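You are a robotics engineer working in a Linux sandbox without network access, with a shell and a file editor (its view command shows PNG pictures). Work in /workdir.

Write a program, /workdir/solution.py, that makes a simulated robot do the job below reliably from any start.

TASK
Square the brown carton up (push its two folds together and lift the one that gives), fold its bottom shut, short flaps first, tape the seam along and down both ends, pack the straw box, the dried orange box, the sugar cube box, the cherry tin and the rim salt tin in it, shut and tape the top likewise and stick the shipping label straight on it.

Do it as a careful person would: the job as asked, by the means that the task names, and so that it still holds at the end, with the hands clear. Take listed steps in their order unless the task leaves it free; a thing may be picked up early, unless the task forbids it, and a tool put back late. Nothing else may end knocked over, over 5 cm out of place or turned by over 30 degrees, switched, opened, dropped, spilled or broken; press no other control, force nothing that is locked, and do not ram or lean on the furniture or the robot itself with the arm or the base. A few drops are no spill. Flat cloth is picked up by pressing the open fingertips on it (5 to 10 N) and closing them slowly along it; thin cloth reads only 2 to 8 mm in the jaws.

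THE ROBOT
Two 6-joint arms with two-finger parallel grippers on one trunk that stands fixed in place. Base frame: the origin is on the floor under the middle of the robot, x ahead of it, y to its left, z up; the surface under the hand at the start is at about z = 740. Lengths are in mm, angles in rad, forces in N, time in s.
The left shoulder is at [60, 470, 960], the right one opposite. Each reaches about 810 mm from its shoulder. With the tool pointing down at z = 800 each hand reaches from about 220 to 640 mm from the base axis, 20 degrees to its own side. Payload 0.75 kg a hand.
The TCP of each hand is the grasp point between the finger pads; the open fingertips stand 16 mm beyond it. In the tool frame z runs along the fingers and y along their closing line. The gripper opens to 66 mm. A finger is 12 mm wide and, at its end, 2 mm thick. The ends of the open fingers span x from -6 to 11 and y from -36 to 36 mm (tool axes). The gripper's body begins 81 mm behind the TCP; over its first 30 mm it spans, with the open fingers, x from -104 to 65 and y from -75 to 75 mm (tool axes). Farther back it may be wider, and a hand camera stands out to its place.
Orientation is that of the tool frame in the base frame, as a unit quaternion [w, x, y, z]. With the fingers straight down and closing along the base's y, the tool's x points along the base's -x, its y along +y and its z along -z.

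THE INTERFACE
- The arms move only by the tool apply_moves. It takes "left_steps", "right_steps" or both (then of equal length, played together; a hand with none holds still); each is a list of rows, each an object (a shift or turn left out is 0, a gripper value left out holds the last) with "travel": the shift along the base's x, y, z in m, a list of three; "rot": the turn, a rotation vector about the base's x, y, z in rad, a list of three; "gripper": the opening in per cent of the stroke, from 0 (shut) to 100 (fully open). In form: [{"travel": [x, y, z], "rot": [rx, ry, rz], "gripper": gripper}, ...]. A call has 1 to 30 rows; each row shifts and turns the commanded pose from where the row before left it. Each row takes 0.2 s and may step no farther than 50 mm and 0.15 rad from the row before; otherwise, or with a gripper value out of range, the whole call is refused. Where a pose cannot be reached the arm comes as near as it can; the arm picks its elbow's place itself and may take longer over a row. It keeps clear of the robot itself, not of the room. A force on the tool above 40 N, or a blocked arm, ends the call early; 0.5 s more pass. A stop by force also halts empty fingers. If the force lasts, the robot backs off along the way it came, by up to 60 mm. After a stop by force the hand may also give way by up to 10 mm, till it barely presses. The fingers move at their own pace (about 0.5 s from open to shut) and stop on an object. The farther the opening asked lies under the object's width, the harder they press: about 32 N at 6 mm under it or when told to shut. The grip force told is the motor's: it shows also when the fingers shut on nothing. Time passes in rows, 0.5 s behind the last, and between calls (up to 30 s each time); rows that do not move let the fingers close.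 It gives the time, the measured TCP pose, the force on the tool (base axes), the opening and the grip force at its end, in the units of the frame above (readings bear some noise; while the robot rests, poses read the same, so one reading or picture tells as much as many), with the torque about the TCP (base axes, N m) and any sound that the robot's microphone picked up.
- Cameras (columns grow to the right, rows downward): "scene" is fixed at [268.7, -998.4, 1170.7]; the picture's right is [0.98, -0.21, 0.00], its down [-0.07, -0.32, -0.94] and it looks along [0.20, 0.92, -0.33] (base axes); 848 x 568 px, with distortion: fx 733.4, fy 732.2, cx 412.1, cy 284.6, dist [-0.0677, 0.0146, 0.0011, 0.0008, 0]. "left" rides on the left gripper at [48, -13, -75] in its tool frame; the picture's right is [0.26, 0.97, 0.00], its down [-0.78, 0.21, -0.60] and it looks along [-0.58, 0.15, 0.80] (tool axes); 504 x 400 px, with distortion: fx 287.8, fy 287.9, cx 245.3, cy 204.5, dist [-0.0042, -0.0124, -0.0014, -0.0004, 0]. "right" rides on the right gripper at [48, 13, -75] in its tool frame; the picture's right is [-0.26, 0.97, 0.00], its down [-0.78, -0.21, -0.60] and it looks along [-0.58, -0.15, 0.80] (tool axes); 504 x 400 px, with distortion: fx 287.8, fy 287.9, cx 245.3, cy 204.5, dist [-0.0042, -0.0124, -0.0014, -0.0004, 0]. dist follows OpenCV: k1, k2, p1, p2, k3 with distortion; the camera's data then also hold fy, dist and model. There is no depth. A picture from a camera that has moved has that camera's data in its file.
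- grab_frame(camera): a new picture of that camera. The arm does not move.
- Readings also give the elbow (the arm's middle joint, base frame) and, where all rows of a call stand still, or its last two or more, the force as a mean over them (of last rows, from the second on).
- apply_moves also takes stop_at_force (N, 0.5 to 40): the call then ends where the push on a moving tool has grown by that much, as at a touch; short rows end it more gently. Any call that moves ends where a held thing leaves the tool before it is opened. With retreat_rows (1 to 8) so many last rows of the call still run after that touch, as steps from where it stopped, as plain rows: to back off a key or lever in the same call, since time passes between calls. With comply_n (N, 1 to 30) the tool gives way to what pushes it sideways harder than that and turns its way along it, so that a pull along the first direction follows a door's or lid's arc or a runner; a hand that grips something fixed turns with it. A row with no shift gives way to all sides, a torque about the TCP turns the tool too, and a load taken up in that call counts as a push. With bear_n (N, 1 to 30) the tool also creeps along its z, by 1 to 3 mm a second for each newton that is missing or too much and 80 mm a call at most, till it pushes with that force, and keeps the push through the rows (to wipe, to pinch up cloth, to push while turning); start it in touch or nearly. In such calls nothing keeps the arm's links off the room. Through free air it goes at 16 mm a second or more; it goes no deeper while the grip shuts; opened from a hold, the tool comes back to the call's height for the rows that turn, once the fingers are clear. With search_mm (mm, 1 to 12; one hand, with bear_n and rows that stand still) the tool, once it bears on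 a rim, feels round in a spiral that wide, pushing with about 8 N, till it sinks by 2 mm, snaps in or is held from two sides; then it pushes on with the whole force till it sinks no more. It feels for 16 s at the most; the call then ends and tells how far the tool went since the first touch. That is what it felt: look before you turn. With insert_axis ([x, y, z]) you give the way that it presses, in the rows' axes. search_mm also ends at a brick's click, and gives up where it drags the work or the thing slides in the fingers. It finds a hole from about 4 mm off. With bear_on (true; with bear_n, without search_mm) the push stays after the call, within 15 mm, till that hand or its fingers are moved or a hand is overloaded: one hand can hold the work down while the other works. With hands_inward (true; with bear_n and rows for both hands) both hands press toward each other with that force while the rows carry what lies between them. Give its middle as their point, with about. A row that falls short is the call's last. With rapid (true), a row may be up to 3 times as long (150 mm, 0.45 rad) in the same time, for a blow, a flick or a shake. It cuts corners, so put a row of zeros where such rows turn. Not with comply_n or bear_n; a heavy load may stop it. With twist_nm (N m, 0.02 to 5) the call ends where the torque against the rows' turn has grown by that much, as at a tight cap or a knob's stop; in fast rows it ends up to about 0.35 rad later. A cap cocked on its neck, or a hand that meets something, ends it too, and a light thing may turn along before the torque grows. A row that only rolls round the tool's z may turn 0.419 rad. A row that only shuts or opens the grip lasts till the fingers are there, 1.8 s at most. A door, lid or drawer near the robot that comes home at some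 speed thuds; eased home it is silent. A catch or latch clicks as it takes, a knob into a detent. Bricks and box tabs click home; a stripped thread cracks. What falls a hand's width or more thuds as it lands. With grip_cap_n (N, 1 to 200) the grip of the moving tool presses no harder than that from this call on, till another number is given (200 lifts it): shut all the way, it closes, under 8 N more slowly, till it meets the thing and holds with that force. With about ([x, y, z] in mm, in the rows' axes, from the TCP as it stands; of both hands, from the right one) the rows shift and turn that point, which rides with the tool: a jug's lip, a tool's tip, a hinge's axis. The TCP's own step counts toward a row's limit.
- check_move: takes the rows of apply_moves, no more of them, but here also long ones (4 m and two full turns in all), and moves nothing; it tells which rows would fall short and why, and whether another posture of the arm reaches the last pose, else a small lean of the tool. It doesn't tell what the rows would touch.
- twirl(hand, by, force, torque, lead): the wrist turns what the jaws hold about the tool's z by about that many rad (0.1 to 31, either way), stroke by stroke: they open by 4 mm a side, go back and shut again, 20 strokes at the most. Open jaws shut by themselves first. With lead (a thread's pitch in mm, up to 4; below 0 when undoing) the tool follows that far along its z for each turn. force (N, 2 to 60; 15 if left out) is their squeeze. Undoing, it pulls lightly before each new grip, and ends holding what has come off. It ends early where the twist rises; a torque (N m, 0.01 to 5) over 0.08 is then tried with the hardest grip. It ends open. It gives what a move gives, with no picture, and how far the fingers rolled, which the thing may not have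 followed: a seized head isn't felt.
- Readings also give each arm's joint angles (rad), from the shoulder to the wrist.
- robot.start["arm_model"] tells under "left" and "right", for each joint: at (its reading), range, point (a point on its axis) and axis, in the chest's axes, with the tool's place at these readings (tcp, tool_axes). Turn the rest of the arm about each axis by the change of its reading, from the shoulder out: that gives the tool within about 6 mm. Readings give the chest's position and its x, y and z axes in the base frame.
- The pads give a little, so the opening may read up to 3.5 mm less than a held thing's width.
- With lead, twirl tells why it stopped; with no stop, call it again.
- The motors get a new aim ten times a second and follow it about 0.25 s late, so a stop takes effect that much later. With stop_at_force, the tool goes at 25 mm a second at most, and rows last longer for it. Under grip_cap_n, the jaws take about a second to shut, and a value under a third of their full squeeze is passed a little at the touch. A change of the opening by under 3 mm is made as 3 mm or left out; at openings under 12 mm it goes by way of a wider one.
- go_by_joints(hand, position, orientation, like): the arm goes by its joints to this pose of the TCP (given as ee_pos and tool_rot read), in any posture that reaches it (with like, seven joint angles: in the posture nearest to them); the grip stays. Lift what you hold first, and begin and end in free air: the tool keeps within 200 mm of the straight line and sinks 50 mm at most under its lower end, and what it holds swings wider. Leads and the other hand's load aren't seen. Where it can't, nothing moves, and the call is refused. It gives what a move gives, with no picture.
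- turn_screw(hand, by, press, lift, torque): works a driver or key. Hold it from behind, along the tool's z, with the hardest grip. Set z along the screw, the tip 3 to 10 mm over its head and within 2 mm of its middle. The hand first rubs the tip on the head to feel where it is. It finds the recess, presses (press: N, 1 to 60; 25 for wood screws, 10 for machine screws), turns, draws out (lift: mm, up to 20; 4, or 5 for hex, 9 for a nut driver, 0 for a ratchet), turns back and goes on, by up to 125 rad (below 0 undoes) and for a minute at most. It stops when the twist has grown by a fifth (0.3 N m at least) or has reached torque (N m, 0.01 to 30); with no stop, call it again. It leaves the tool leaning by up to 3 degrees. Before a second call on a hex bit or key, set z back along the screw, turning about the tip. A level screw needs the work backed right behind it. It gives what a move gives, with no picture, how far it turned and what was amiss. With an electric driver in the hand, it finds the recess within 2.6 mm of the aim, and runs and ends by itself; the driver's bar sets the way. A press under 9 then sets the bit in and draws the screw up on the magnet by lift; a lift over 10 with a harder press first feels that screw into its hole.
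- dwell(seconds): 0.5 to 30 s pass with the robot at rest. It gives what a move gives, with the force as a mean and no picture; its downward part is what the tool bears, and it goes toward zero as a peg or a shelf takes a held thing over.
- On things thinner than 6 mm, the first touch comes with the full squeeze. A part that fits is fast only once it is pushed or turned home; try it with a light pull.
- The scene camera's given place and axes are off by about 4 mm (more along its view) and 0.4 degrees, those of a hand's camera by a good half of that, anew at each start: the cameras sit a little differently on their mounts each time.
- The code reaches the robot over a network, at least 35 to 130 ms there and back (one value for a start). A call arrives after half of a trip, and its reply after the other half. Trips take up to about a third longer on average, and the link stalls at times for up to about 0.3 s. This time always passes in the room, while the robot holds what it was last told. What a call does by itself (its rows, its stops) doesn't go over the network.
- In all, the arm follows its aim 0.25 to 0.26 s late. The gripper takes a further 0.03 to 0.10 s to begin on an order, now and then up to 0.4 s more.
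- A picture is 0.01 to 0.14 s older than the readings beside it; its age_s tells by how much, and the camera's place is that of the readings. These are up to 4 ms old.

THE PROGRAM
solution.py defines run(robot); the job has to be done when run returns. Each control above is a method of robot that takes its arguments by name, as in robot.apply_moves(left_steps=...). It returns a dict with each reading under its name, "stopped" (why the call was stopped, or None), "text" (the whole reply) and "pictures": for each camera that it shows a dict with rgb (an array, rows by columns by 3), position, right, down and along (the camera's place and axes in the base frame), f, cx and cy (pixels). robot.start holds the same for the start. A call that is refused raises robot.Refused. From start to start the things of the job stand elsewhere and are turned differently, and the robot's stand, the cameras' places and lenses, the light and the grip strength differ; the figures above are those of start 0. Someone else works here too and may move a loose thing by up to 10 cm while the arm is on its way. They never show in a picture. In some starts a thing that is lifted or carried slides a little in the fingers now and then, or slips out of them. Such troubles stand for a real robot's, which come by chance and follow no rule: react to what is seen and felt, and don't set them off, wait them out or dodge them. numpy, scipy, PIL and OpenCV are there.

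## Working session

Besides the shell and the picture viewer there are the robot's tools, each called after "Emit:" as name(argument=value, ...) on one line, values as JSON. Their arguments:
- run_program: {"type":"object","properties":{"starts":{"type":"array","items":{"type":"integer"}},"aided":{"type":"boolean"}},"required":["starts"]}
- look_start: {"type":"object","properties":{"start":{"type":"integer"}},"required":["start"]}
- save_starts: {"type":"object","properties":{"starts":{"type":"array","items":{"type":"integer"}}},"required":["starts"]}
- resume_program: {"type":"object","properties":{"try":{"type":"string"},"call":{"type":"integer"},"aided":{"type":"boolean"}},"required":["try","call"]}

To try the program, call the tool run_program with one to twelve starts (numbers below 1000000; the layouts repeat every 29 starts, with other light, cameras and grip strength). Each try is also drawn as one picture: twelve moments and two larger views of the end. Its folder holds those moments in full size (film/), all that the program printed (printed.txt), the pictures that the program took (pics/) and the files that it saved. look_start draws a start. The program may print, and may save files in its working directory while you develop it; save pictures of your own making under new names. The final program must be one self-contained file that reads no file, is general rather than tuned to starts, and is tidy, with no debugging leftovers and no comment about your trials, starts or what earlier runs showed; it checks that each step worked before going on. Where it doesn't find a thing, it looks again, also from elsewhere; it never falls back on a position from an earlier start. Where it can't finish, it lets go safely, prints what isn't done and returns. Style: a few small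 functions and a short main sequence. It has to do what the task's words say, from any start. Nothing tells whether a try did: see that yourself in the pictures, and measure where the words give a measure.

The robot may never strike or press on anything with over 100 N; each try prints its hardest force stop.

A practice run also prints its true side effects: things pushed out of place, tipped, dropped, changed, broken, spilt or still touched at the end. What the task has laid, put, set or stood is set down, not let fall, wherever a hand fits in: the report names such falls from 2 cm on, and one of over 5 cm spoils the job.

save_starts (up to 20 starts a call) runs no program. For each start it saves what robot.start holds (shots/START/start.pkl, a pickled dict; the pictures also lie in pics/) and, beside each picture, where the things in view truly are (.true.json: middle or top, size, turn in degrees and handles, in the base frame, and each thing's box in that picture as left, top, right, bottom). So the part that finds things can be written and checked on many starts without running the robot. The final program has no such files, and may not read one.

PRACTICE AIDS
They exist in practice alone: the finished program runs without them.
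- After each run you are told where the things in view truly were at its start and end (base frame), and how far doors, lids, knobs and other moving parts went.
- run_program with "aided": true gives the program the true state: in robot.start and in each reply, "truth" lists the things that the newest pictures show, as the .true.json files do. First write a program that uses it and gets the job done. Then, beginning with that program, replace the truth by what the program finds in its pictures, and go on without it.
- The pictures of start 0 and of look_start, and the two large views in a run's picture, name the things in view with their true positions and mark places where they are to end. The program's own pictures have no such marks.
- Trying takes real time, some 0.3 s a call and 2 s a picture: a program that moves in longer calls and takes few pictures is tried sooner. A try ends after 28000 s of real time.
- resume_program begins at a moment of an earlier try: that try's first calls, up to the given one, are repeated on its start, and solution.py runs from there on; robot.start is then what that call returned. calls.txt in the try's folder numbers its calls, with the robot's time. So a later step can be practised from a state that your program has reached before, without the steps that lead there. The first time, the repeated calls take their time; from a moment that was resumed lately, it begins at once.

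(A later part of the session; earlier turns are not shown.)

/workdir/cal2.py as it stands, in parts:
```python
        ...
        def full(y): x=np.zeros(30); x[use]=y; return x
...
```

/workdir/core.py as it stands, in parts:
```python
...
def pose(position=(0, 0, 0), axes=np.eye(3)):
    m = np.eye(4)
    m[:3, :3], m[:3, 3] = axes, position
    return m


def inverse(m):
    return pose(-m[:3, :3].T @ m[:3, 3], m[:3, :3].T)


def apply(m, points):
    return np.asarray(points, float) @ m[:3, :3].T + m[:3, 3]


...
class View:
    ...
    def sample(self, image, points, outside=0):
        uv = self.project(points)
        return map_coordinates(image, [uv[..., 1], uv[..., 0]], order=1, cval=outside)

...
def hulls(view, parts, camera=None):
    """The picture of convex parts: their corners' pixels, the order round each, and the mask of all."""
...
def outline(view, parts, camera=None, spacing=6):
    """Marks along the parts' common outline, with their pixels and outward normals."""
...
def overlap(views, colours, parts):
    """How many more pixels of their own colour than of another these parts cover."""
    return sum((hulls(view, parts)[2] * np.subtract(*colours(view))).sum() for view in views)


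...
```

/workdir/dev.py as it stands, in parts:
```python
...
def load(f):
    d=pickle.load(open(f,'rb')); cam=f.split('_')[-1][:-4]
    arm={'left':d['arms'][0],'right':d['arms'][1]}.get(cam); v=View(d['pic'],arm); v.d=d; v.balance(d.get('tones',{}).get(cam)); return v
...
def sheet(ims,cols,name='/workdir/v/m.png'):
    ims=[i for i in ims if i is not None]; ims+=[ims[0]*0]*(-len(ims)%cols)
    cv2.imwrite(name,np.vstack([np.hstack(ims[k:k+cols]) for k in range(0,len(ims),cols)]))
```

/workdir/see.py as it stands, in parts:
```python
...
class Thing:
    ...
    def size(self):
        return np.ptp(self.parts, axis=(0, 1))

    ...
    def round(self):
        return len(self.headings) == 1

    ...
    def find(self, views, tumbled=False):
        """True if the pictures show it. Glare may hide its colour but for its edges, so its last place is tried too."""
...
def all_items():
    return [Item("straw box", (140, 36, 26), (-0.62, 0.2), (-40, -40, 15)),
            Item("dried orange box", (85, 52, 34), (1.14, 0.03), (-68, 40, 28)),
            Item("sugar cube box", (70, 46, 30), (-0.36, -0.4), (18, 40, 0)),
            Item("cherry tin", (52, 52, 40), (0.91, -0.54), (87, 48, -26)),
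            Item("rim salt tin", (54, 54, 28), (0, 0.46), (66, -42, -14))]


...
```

```bash
cd /workdir && cat > t60.py <<'E'
import sys,pickle,glob
from dev import *
from see import *
ims=[]
for s in (106,110,122,128):
    d=f'runs/110_start{s}'; rec=pickle.load(open(d+'/rec.pkl','rb'))
    for n,name,tag,P,grip,true in rec:
        v=load(f'{d}/p_{n:03d}_left.pkl'); it=[i for i in all_items() if i.name==name][0]
        out=[]
        for sh in (0,20,-20,45,-45):
            it.pose=P@pose(X*sh); ok=it.find([v]); e=(inverse(P)@it.pose)[:3,3]
            out.append(f"{int(ok)} {e[0]:5.1f} {e[1]:5.1f} m{it.dbg[2]:.2f}")
        t=apply(inverse(P),true)
        print(s,name[:6],f'{tag:5}',f'true {t[0]:5.1f} {t[1]:5.1f} |',' | '.join(out))
        if tag in('near','at') and s in(106,128):
            im=v.rgb[:,:,::-1].copy()
            _,at,_=outline(v,apply(P,it.parts),spacing=4)
            for p in at: cv2.circle(im,tuple(np.round(p).astype(int).tolist()),1,(0,255,0),-1)
            ims.append(cv2.resize(im,(315,250)))
sheet(ims,5)
E
OMP_NUM_THREADS=1 python3 t60.py
```

```text
106 straw  near  true  -1.4   0.5 | 1  -0.5   0.1 m0.86 | 1  23.1   0.1 m0.84 | 1 -18.8   0.2 m0.71 | 1  44.4   0.0 m0.83 | 1 -18.8   0.2 m0.71
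106 straw  at    true  -1.4   0.5 | 1  -0.7   0.1 m0.73 | 1  20.7   1.5 m0.38 | 1 -21.6   0.1 m0.51 | 0  45.0  -0.0 m0.00 | 1 -43.9   0.1 m0.41
106 straw  -0.3  true  -1.4   0.5 | 1  -0.7  -0.1 m0.48 | 0  20.0  -0.0 m0.00 | 0 -20.0  -0.0 m0.00 | 0  45.0  -0.0 m0.00 | 1  -3.3   0.3 m0.53
106 straw  0.3   true  -1.4   0.5 | 1   1.2   0.1 m0.91 | 1   1.2   0.1 m0.91 | 1   1.2   0.1 m0.91 | 1   1.2   0.1 m0.91 | 1   1.2   0.1 m0.91
106 dried  near  true   7.8  -0.5 | 1  -1.7  -2.8 m0.39 | 1  -1.7  -2.8 m0.39 | 1  -1.7  -2.8 m0.39 | 1  -1.7  -2.8 m0.39 | 1  -1.7  -2.8 m0.39
106 dried  at    true   7.8  -0.5 | 1  -5.1  -0.6 m0.37 | 1  -5.1  -0.5 m0.35 | 1  -5.1  -0.5 m0.35 | 1  39.6  -0.3 m0.35 | 1  -5.1  -0.5 m0.35
106 dried  -0.3  true   7.8  -0.5 | 1  -5.1   0.8 m0.43 | 1  -5.1   0.8 m0.43 | 1  -5.1   0.8 m0.43 | 1  52.9  -0.9 m0.47 | 1  -5.1   0.8 m0.43
106 dried  0.3   true   7.8  -0.5 | 1  -2.2  -0.5 m0.44 | 0  20.0   0.0 m0.00 | 1 -16.5  -0.7 m0.32 | 0  45.0   0.0 m0.00 | 0 -45.0   0.0 m0.00
106 cherry near  true  48.7 -69.0 | 0   0.0   0.0 m0.00 | 0  20.0   0.0 m0.00 | 0 -20.0   0.0 m0.00 | 0  45.0   0.0 m0.00 | 0 -45.0   0.0 m0.00
106 rim sa near  true  -1.1  -1.2 | 1   0.4  -0.4 m1.10 | 1   0.4  -0.4 m1.10 | 1   0.4  -0.4 m1.10 | 1   0.4  -0.4 m1.10 | 1   0.4  -0.4 m1.10
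106 rim sa at    true  -1.1  -1.2 | 1   0.4  -0.4 m0.89 | 1   0.4  -0.4 m0.89 | 1   0.4  -0.4 m0.89 | 1   0.4  -0.4 m0.89 | 1   0.4  -0.4 m0.89
110 straw  near  true   8.7  -9.0 | 1   2.3  -0.3 m0.67 | 1  16.2  -0.3 m0.50 | 1   4.7  -0.2 m0.50 | 1   4.7  -0.2 m0.50 | 1   4.7  -0.2 m0.50
110 dried  near  true  -5.3  -7.6 | 1  -2.6  -0.1 m0.75 | 1  -2.6  -0.1 m0.75 | 1  -2.6  -0.1 m0.75 | 1  -2.6  -0.1 m0.75 | 1  -2.6  -0.1 m0.75
110 sugar  near  true  -3.6  -9.3 | 1  -0.7   0.3 m0.62 | 1  -0.7   0.3 m0.62 | 1  -0.7   0.3 m0.62 | 1  -0.7   0.3 m0.62 | 1  -0.7   0.3 m0.62
110 cherry near  true   6.6 -10.7 | 1   0.1   0.4 m0.65 | 1   0.1   0.4 m0.65 | 1   0.1   0.4 m0.65 | 1   0.1   0.4 m0.65 | 1   0.1   0.4 m0.65
110 rim sa near  true   5.1  -5.6 | 1   0.6   0.4 m0.88 | 1   0.6   0.4 m0.87 | 1   0.6   0.4 m0.87 | 1   0.6   0.4 m0.87 | 1   0.6   0.4 m0.87
110 rim sa at    true   5.1  -5.6 | 1   0.4   0.8 m0.72 | 1   0.3   0.8 m0.71 | 1   0.3   0.8 m0.71 | 1   0.3   0.8 m0.71 | 1   0.3   0.8 m0.71
122 straw  near  true   0.1  -1.1 | 1  -2.2  -0.1 m0.51 | 1  25.4  -0.1 m0.47 | 1  -3.5  -0.1 m0.41 | 1 -21.5  -0.1 m0.38 | 1 -21.5  -0.1 m0.38
122 straw  at    true   0.1  -1.1 | 1  -7.1  -1.0 m0.52 | 1  20.4  -1.3 m0.44 | 1  20.6  -1.3 m0.42 | 0  45.0   0.0 m0.00 | 0 -45.0  -0.0 m0.00
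122 straw  -0.3  true   0.1  -1.1 | 1  -3.0   0.3 m0.40 | 0  20.0  -0.0 m0.00 | 0 -20.0  -0.0 m0.00 | 0  45.0   0.0 m0.00 | 0 -45.0  -0.0 m0.00
122 straw  0.3   true   0.1  -1.1 | 1   0.6  -0.2 m0.51 | 1  29.4  -0.5 m0.42 | 1 -20.8   0.1 m0.41 | 1  46.1  -0.5 m0.42 | 0 -45.0  -0.0 m0.00
122 dried  near  true  -4.9   0.3 | 1   0.1  -0.2 m0.57 | 1  -0.6  -4.2 m0.39 | 0 -20.0   0.0 m0.00 | 1  -0.6  -4.2 m0.39 | 0 -45.0   0.0 m0.00
122 dried  at    true  -4.9   0.3 | 1  -0.2  -1.6 m0.38 | 1  28.2   0.7 m0.31 | 0 -20.0   0.0 m0.00 | 0  45.0   0.0 m0.00 | 0 -45.0   0.0 m0.00
122 dried  -0.3  true  -4.9   0.3 | 1  -0.9   0.4 m0.34 | 1  23.2  -1.0 m0.63 | 0 -20.0   0.0 m0.00 | 0  45.0   0.0 m0.00 | 0 -45.0   0.0 m0.00
122 dried  0.3   true  -4.9   0.3 | 1  -0.2  -1.7 m0.44 | 0  20.0   0.0 m0.00 | 0 -20.0   0.0 m0.00 | 0  45.0   0.0 m0.00 | 0 -45.0   0.0 m0.00
122 sugar  near  true  -2.4   0.9 | 1  -0.2   0.8 m0.51 | 1  36.3   1.0 m0.32 | 0 -20.0   0.0 m0.00 | 0  45.0   0.0 m0.00 | 0 -45.0   0.0 m0.00
122 sugar  at    true  -2.4   0.9 | 1  -0.4   0.9 m0.61 | 1  -9.2  -2.9 m0.48 | 1  -9.2  -2.9 m0.48 | 1  -9.2  -2.9 m0.48 | 1  -9.2  -2.9 m0.48
122 sugar  -0.3  true  -2.4   0.9 | 1  -2.7   0.8 m0.53 | 1  17.7  -1.3 m0.31 | 0 -20.0   0.0 m0.00 | 1  45.8  -2.2 m0.48 | 0 -45.0   0.0 m0.00
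122 sugar  0.3   true  -2.4   0.9 | 1  -3.9   0.8 m0.44 | 0  20.0   0.0 m0.00 | 1 -17.9   0.6 m0.39 | 0  45.0   0.0 m0.00 | 0 -45.0   0.0 m0.00
122 cherry near  true  -4.1  -3.5 | 1  -0.6  -0.3 m0.57 | 1  -0.6  -0.3 m0.57 | 1  -0.6  -0.3 m0.57 | 1  -0.6  -0.3 m0.57 | 1  -0.6  -0.3 m0.57
122 cherry at    true  -4.1  -3.5 | 1  -0.6  -0.5 m0.33 | 1  -0.6  -0.5 m0.33 | 1  -0.6  -0.5 m0.33 | 1  -0.6  -0.5 m0.33 | 1  -0.6  -0.5 m0.33
122 rim sa near  true  -2.5  -2.6 | 1   0.5  -1.0 m0.33 | 1   2.1  -1.1 m0.31 | 1  -2.2  -2.3 m0.31 | 1  -2.2  -2.3 m0.31 | 1  -2.2  -2.3 m0.31
122 rim sa at    true  -2.5  -2.6 | 1  -0.3  -3.2 m0.44 | 0  20.0   0.0 m0.00 | 0 -20.0   0.0 m0.00 | 0  45.0   0.0 m0.00 | 0 -45.0   0.0 m0.00
128 straw  near  true  -3.5   2.1 | 1  -0.9   0.9 m0.72 | 1  24.3   0.8 m0.74 | 1 -13.6   0.9 m0.58 | 1  50.6   0.7 m0.79 | 1 -18.9   1.0 m0.58
128 straw  at    true  -3.5   2.1 | 1   0.0   0.6 m0.87 | 1  24.8   0.7 m1.11 | 1 -26.2   0.6 m0.52 | 1 -26.2   0.6 m0.52 | 1 -26.2   0.6 m0.52
128 straw  -0.3  true  -3.5   2.1 | 1  -2.5   0.2 m0.52 | 0  20.0   0.0 m0.00 | 0 -20.0   0.0 m0.00 | 0  45.0   0.0 m0.00 | 1 -40.5   0.6 m0.43
128 straw  0.3   true  -3.5   2.1 | 1  -2.8   0.3 m1.05 | 1  -2.8   0.3 m1.04 | 1  -2.8   0.3 m1.04 | 1  -2.8   0.3 m1.04 | 1  -2.8   0.3 m1.04
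128 dried  near  true   2.5  -2.1 | 1   0.4  -0.4 m0.64 | 1   0.4  -0.4 m0.64 | 1   0.4  -0.4 m0.64 | 1   0.4  -0.4 m0.64 | 1   0.4  -0.4 m0.64
128 dried  at    true   2.5  -2.1 | 1   1.2  -0.8 m0.35 | 1   3.0   3.6 m0.32 | 1 -22.7  -1.1 m0.32 | 1   3.0   3.6 m0.32 | 1   3.0   3.6 m0.32
128 dried  -0.3  true   2.5  -2.1 | 1   0.1  -0.6 m0.47 | 1   1.9  -0.7 m0.43 | 1   0.1   0.5 m0.36 | 1   0.1   0.5 m0.36 | 1   0.1   0.5 m0.36
128 dried  0.3   true   2.5  -2.1 | 1  -0.1  -1.0 m0.53 | 0  20.0  -0.0 m0.00 | 1 -19.0  -1.3 m0.47 | 0  45.0   0.0 m0.00 | 0 -45.0   0.0 m0.00
128 sugar  near  true   0.6  -3.4 | 1   0.2   1.2 m0.89 | 1  -5.8   1.2 m0.55 | 1  -5.8   1.2 m0.55 | 1  -5.8   1.2 m0.55 | 1  -5.8   1.2 m0.55
128 sugar  at    true   0.6  -3.4 | 1  -0.7   0.5 m0.96 | 1  18.9   0.6 m0.53 | 1  -8.0  -3.3 m0.43 | 1  -8.0  -3.3 m0.43 | 1  -8.0  -3.3 m0.43
128 sugar  -0.3  true   0.6  -3.4 | 1  -0.5   0.6 m0.84 | 1  22.6   0.5 m0.57 | 1 -19.5   0.6 m0.39 | 1  45.4   2.4 m0.39 | 0 -45.0  -0.0 m0.00
128 sugar  0.3   true   0.6  -3.4 | 1  -0.3   0.3 m0.95 | 1 -16.5   0.3 m0.57 | 1 -16.5   0.3 m0.57 | 1 -16.5   0.3 m0.57 | 1 -16.5   0.3 m0.57
128 cherry near  true   5.3   0.8 | 1   0.2   0.9 m0.90 | 1   0.2   0.9 m0.90 | 1   0.2   0.9 m0.90 | 1   0.2   0.9 m0.90 | 1   0.2   0.9 m0.90
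128 cherry at    true   5.3   0.8 | 1   0.3   0.8 m0.94 | 1   0.3   0.8 m0.94 | 1   0.3   0.8 m0.94 | 1   0.3   0.8 m0.94 | 1   0.3   0.8 m0.94
128 rim sa near  true   5.2  -2.3 | 1   0.1   0.8 m0.72 | 1   0.1   0.8 m0.72 | 1   0.1   0.8 m0.72 | 1   0.1   0.8 m0.72 | 1   0.1   0.8 m0.72
128 rim sa at    true   5.2  -2.3 | 1  -0.2   0.3 m0.52 | 1  -0.2   0.3 m0.48 | 1  -0.2   0.3 m0.48 | 1  -0.2   0.3 m0.48 | 1  -0.2   0.3 m0.48
```

View /workdir/v/m.png

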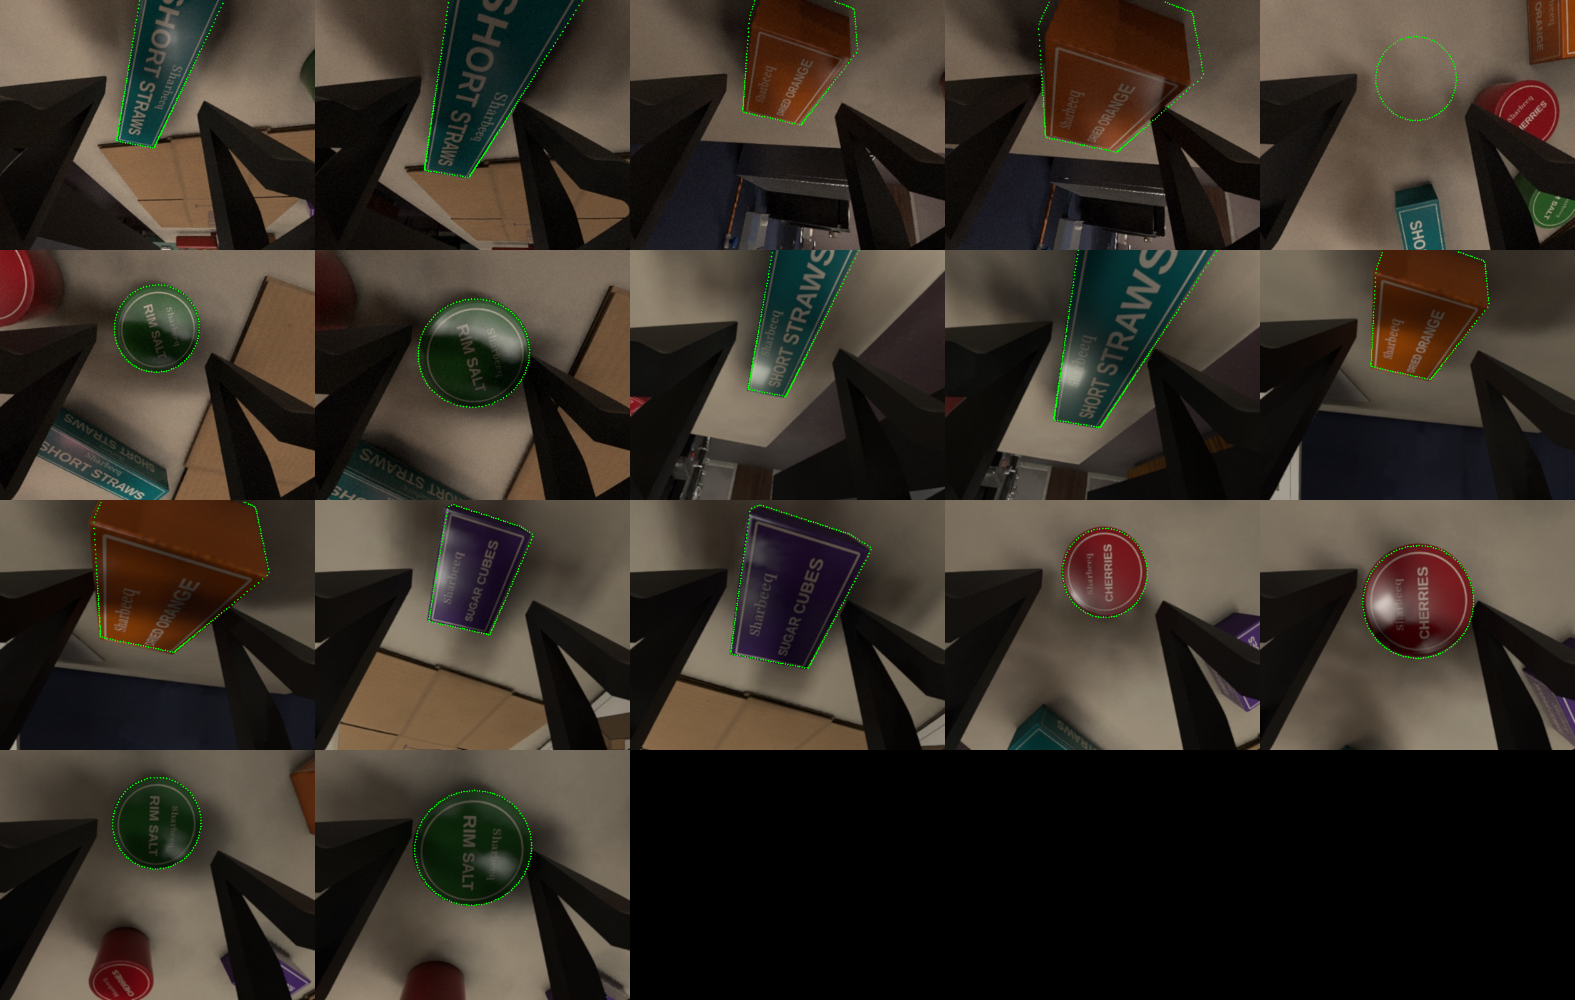

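```bash
cd /workdir && cat > t61.py <<'E'
import sys,pickle,glob
from dev import *
from see import *
for s in (106,110,122,128):
    d=f'runs/110_start{s}'; rec=pickle.load(open(d+'/rec.pkl','rb'))
    for n,name,tag,P,grip,true in rec:
        v=load(f'{d}/p_{n:03d}_left.pkl'); it=[i for i in all_items() if i.name==name][0]
        ins,out=it.colours(v)
        r=[]
        for sh in range(-60,61,10):
            m=hulls(v,apply(P@pose(X*sh),it.parts))[2]
            r.append((m*ins).sum()/((m*(ins+out)).sum()+((1-m)*ins).sum()+1))
        r=np.array(r); ov=np.array([overlap([v],it.colours,apply(P@pose(X*sh),it.parts)) for sh in range(-60,61,10)])
        print(s,name[:6],f'{tag:5}',' '.join(f'{x:.2f}' for x in r),'best',10*r.argmax()-60,'| ov',10*ov.argmax()-60,f'{ov[6]/max(1,hulls(v,apply(P,it.parts))[2].sum()):.2f}')
E
OMP_NUM_THREADS=1 python3 t61.py
```

```text
106 straw  near  0.44 0.51 0.58 0.70 0.77 0.79 0.80 0.78 0.75 0.73 0.70 0.66 0.62 best 0 | ov 0 0.63
106 straw  at    0.38 0.46 0.56 0.71 0.81 0.84 0.85 0.83 0.82 0.80 0.78 0.74 0.70 best 0 | ov 0 0.69
106 straw  -0.3  0.74 0.76 0.77 0.78 0.80 0.83 0.84 0.79 0.74 0.69 0.63 0.55 0.44 best 0 | ov 0 0.70
106 straw  0.3   0.28 0.33 0.39 0.47 0.57 0.70 0.88 0.80 0.69 0.66 0.65 0.63 0.62 best 0 | ov 0 0.80
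106 dried  near  0.53 0.59 0.63 0.67 0.70 0.75 0.80 0.74 0.58 0.46 0.38 0.30 0.24 best 0 | ov 0 0.62
106 dried  at    0.53 0.57 0.60 0.63 0.64 0.70 0.77 0.72 0.52 0.40 0.34 0.28 0.23 best 0 | ov 0 0.54
106 dried  -0.3  0.41 0.44 0.47 0.53 0.62 0.75 0.81 0.73 0.57 0.46 0.36 0.29 0.25 best 0 | ov 0 0.63
106 dried  0.3   0.41 0.58 0.65 0.69 0.73 0.77 0.79 0.75 0.70 0.62 0.49 0.36 0.27 best 0 | ov 0 0.58
106 cherry near  0.00 0.00 0.00 0.00 0.00 0.00 0.00 0.00 0.00 0.00 0.00 0.00 0.00 best 60 | ov -60 -1.00
106 rim sa near  0.01 0.04 0.11 0.23 0.36 0.37 0.43 0.25 0.10 0.04 0.03 0.03 0.00 best 0 | ov 0 -0.13
106 rim sa at    0.03 0.10 0.18 0.31 0.45 0.47 0.50 0.28 0.12 0.04 0.02 0.01 0.00 best 0 | ov 0 0.01
110 straw  near  0.68 0.73 0.76 0.79 0.82 0.85 0.87 0.86 0.83 0.75 0.63 0.53 0.44 best 0 | ov 0 0.79
110 dried  near  0.24 0.30 0.38 0.46 0.58 0.74 0.85 0.78 0.73 0.70 0.66 0.61 0.55 best 0 | ov 0 0.77
110 sugar  near  0.18 0.22 0.27 0.32 0.45 0.61 0.79 0.68 0.57 0.52 0.49 0.42 0.24 best 0 | ov 0 0.58
110 cherry near  0.00 0.01 0.06 0.18 0.35 0.61 0.83 0.55 0.35 0.22 0.15 0.07 0.02 best 0 | ov 0 0.65
110 rim sa near  0.00 0.06 0.13 0.21 0.29 0.29 0.34 0.21 0.10 0.05 0.03 0.02 0.00 best 0 | ov 0 -0.28
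110 rim sa at    0.01 0.03 0.11 0.23 0.33 0.34 0.42 0.29 0.15 0.07 0.05 0.02 0.00 best 0 | ov 0 -0.12
122 straw  near  0.32 0.41 0.52 0.64 0.69 0.70 0.71 0.71 0.71 0.71 0.72 0.73 0.72 best 50 | ov 50 0.49
122 straw  at    0.29 0.37 0.48 0.62 0.70 0.72 0.71 0.70 0.69 0.68 0.65 0.63 0.61 best -10 | ov -10 0.52
122 straw  -0.3  0.63 0.63 0.64 0.66 0.67 0.69 0.70 0.67 0.67 0.66 0.65 0.56 0.43 best 0 | ov 0 0.48
122 straw  0.3   0.20 0.22 0.26 0.34 0.44 0.58 0.73 0.61 0.54 0.52 0.51 0.50 0.49 best 0 | ov 0 0.53
122 dried  near  0.24 0.28 0.34 0.42 0.50 0.61 0.70 0.65 0.61 0.59 0.55 0.51 0.46 best 0 | ov 0 0.76
122 dried  at    0.21 0.25 0.31 0.36 0.46 0.60 0.73 0.67 0.63 0.61 0.60 0.57 0.53 best 0 | ov 0 0.74
122 dried  -0.3  0.34 0.39 0.46 0.55 0.61 0.66 0.66 0.63 0.60 0.57 0.50 0.43 0.33 best 0 | ov 0 0.55
122 dried  0.3   0.23 0.26 0.31 0.37 0.46 0.57 0.70 0.57 0.47 0.42 0.38 0.36 0.35 best 0 | ov 0 0.80
122 sugar  near  0.17 0.22 0.28 0.36 0.47 0.61 0.75 0.61 0.53 0.48 0.43 0.34 0.21 best 0 | ov 0 0.57
122 sugar  at    0.20 0.26 0.34 0.44 0.56 0.72 0.84 0.65 0.56 0.49 0.42 0.32 0.20 best 0 | ov 0 0.79
122 sugar  -0.3  0.18 0.26 0.35 0.47 0.62 0.78 0.81 0.73 0.65 0.53 0.40 0.20 0.03 best 0 | ov 0 0.73
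122 sugar  0.3   0.23 0.30 0.38 0.48 0.59 0.73 0.87 0.70 0.53 0.40 0.32 0.26 0.18 best 0 | ov 0 0.81
122 cherry near  0.00 0.03 0.04 0.09 0.24 0.45 0.64 0.48 0.33 0.22 0.14 0.07 0.02 best 0 | ov 0 0.42
122 cherry at    0.03 0.08 0.15 0.18 0.19 0.33 0.53 0.33 0.23 0.19 0.11 0.04 0.00 best 0 | ov 0 0.15
122 rim sa near  0.02 0.07 0.13 0.19 0.34 0.47 0.58 0.36 0.20 0.12 0.07 0.04 0.00 best 0 | ov 0 0.18
122 rim sa at    0.03 0.10 0.20 0.31 0.44 0.59 0.58 0.34 0.16 0.09 0.03 0.02 0.00 best -10 | ov -10 0.17
128 straw  near  0.34 0.43 0.53 0.65 0.68 0.70 0.71 0.70 0.71 0.71 0.72 0.71 0.69 best 40 | ov 50 0.46
128 straw  at    0.31 0.41 0.53 0.66 0.71 0.72 0.73 0.72 0.71 0.70 0.68 0.68 0.67 best 0 | ov 0 0.48
128 straw  -0.3  0.67 0.68 0.69 0.70 0.72 0.74 0.75 0.74 0.74 0.72 0.66 0.56 0.41 best 0 | ov 20 0.53
128 straw  0.3   0.20 0.24 0.29 0.38 0.49 0.64 0.74 0.59 0.53 0.52 0.51 0.50 0.49 best 0 | ov 0 0.47
128 dried  near  0.60 0.65 0.70 0.73 0.76 0.81 0.85 0.70 0.54 0.43 0.35 0.28 0.22 best 0 | ov 0 0.79
128 dried  at    0.67 0.73 0.76 0.79 0.81 0.85 0.89 0.74 0.56 0.42 0.34 0.26 0.21 best 0 | ov 0 0.82
128 dried  -0.3  0.46 0.48 0.51 0.56 0.63 0.77 0.88 0.69 0.54 0.43 0.34 0.28 0.23 best 0 | ov 0 0.84
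128 dried  0.3   0.31 0.51 0.63 0.72 0.78 0.82 0.85 0.82 0.77 0.69 0.57 0.44 0.33 best 0 | ov 0 0.73
128 sugar  near  0.16 0.22 0.27 0.35 0.46 0.60 0.76 0.62 0.54 0.48 0.43 0.34 0.21 best 0 | ov 0 0.55
128 sugar  at    0.18 0.25 0.33 0.42 0.53 0.69 0.84 0.68 0.60 0.53 0.45 0.35 0.22 best 0 | ov 0 0.68
128 sugar  -0.3  0.16 0.25 0.33 0.45 0.60 0.76 0.82 0.74 0.67 0.56 0.43 0.23 0.03 best 0 | ov 0 0.66
128 sugar  0.3   0.22 0.29 0.37 0.46 0.56 0.69 0.87 0.70 0.53 0.40 0.32 0.26 0.18 best 0 | ov 0 0.74
128 cherry near  0.00 0.00 0.01 0.07 0.18 0.37 0.63 0.52 0.37 0.24 0.15 0.08 0.03 best 0 | ov 0 0.29
128 cherry at    0.00 0.02 0.05 0.10 0.15 0.34 0.60 0.47 0.34 0.22 0.13 0.07 0.02 best 0 | ov 0 0.23
128 rim sa near  0.00 0.04 0.11 0.20 0.30 0.50 0.79 0.51 0.33 0.22 0.12 0.04 0.00 best 0 | ov 0 0.57
128 rim sa at    0.02 0.07 0.15 0.25 0.35 0.53 0.75 0.48 0.26 0.18 0.09 0.02 0.00 best 0 | ov 0 0.49
```

```bash
cd /workdir && cat > t62.py <<'E'
import sys,pickle,glob
from dev import *
from see import *
def face(view,at,size,margin=0):
    xs,ys=(np.arange(-half-margin,half+margin+.1,1.0) for half in size[:2]//2-3)
    pts=apply(at,np.stack([*np.meshgrid(xs,ys,indexing='ij'),np.full((len(xs),len(ys)),size[2])],-1))
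    im=view.sample(np.log(view.bright),pts,np.nan).astype(np.float32)
    return np.nan_to_num(np.gradient(cv2.GaussianBlur(im,(0,0),1),axis=0))
ims=[]
for s in (106,110,122,128):
    d=f'runs/110_start{s}'; rec=pickle.load(open(d+'/rec.pkl','rb')); files=sorted(glob.glob(d+'/p_*_left.pkl'))
    for n,name,tag,P,grip,true in rec:
        f=f'{d}/p_{n:03d}_left.pkl'; v=load(f); it=[i for i in all_items() if i.name==name][0]
        if tag=='near': b=load(files[files.index(f)-1])
        if tag not in('near','at'): continue
        r=[]
        for sh in (0,-60,-45,-30,-20,-12,12,20,30,45,60):
            r.append(cv2.matchTemplate(face(v,P@pose(X*sh),it.size,6),face(b,P,it.size),cv2.TM_CCORR_NORMED).max())
        print(s,name[:6],f'{tag:5}',' '.join(f'{x:.2f}' for x in r))
        if 'straw' in name: ims+= [cv2.resize(np.clip(128+600*face(w,P,it.size),0,255).astype(np.uint8),(100,450)) for w in (b,v)]
sheet(ims,14)
E
OMP_NUM_THREADS=1 python3 t62.py
```

```text
106 straw  near  0.81 0.10 0.12 0.19 0.15 0.16 0.25 0.20 0.19 0.17 0.15
106 straw  at    0.75 0.08 0.10 0.13 0.10 0.16 0.22 0.19 0.21 0.20 0.21
106 dried  near  0.61 0.03 0.04 0.08 0.13 0.37 0.35 0.24 0.24 0.10 0.01
106 dried  at    0.46 0.03 0.03 0.07 0.08 0.20 0.18 0.30 0.34 0.10 -0.01
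106 cherry near  0.14 0.04 0.10 0.20 0.18 0.18 0.26 0.26 0.20 0.18 0.16
106 rim sa near  0.29 0.26 0.10 -0.01 -0.01 0.01 0.33 0.33 0.08 0.26 0.07
106 rim sa at    0.26 0.26 0.18 -0.00 -0.05 -0.01 0.28 0.30 0.22 0.27 0.05
110 straw  near  0.76 0.14 0.13 0.20 0.20 0.13 0.24 0.18 0.21 0.14 0.24
110 dried  near  0.63 0.01 0.04 0.14 0.16 0.17 0.16 0.16 0.11 0.06 0.07
110 sugar  near  0.47 0.26 0.35 0.14 -0.11 0.04 0.33 0.23 0.20 -0.01 0.06
110 cherry near  0.57 0.17 0.03 0.00 -0.01 0.18 0.25 0.16 0.19 0.21 0.15
110 rim sa near  0.47 -0.03 0.09 0.12 0.10 0.11 0.24 0.12 0.01 0.05 0.05
110 rim sa at    0.13 -0.02 0.03 0.16 0.16 0.12 0.13 0.10 0.09 0.12 0.10
122 straw  near  0.72 0.19 0.13 0.21 0.13 0.22 0.16 0.20 0.26 0.15 0.21
122 straw  at    0.28 0.15 0.15 0.20 0.21 0.21 0.19 0.16 0.15 0.11 0.18
122 dried  near  0.36 -0.04 0.04 0.09 0.09 0.12 0.22 0.23 0.20 0.08 0.05
122 dried  at    0.56 -0.03 0.05 0.04 0.11 0.28 0.18 0.11 0.08 0.04 0.02
122 sugar  near  0.66 0.18 0.30 0.16 0.06 0.11 0.24 0.13 0.08 0.03 0.10
122 sugar  at    0.50 0.14 0.29 0.17 0.18 0.14 0.29 0.04 0.06 0.03 0.10
122 cherry near  0.45 0.03 0.07 0.04 0.08 0.17 0.20 0.08 0.10 0.12 0.07
122 cherry at    0.15 0.06 0.07 0.08 0.03 0.13 0.16 0.07 0.10 0.14 0.03
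122 rim sa near  0.47 0.32 0.17 -0.10 0.17 0.18 0.47 0.33 0.05 0.12 0.05
122 rim sa at    0.30 0.23 0.16 0.14 0.12 0.20 0.38 0.33 0.09 0.11 0.04
128 straw  near  0.77 0.19 0.12 0.18 0.11 0.18 0.20 0.30 0.30 0.12 0.11
128 straw  at    0.71 0.19 0.10 0.22 0.16 0.21 0.15 0.25 0.25 0.15 0.11
128 dried  near  0.38 0.06 -0.02 0.06 0.07 -0.03 0.28 0.28 0.29 0.08 0.16
128 dried  at    0.17 0.15 0.06 0.03 0.03 0.01 0.13 0.28 0.28 0.16 0.10
128 sugar  near  0.77 0.15 0.22 0.25 0.12 0.11 0.30 0.10 0.12 0.03 0.20
128 sugar  at    0.68 0.04 0.16 0.29 0.19 0.19 0.26 0.04 0.10 0.02 0.19
128 cherry near  0.71 0.02 0.16 0.19 0.19 0.12 0.24 0.18 0.12 0.14 0.10
128 cherry at    0.19 0.03 0.06 0.12 0.11 0.08 0.07 0.08 0.07 0.35 0.12
128 rim sa near  0.65 0.15 -0.08 0.03 0.04 0.33 0.24 0.17 0.17 -0.04 -0.03
128 rim sa at    0.53 0.16 0.07 0.01 0.04 0.21 0.27 0.16 0.16 -0.08 -0.05
```

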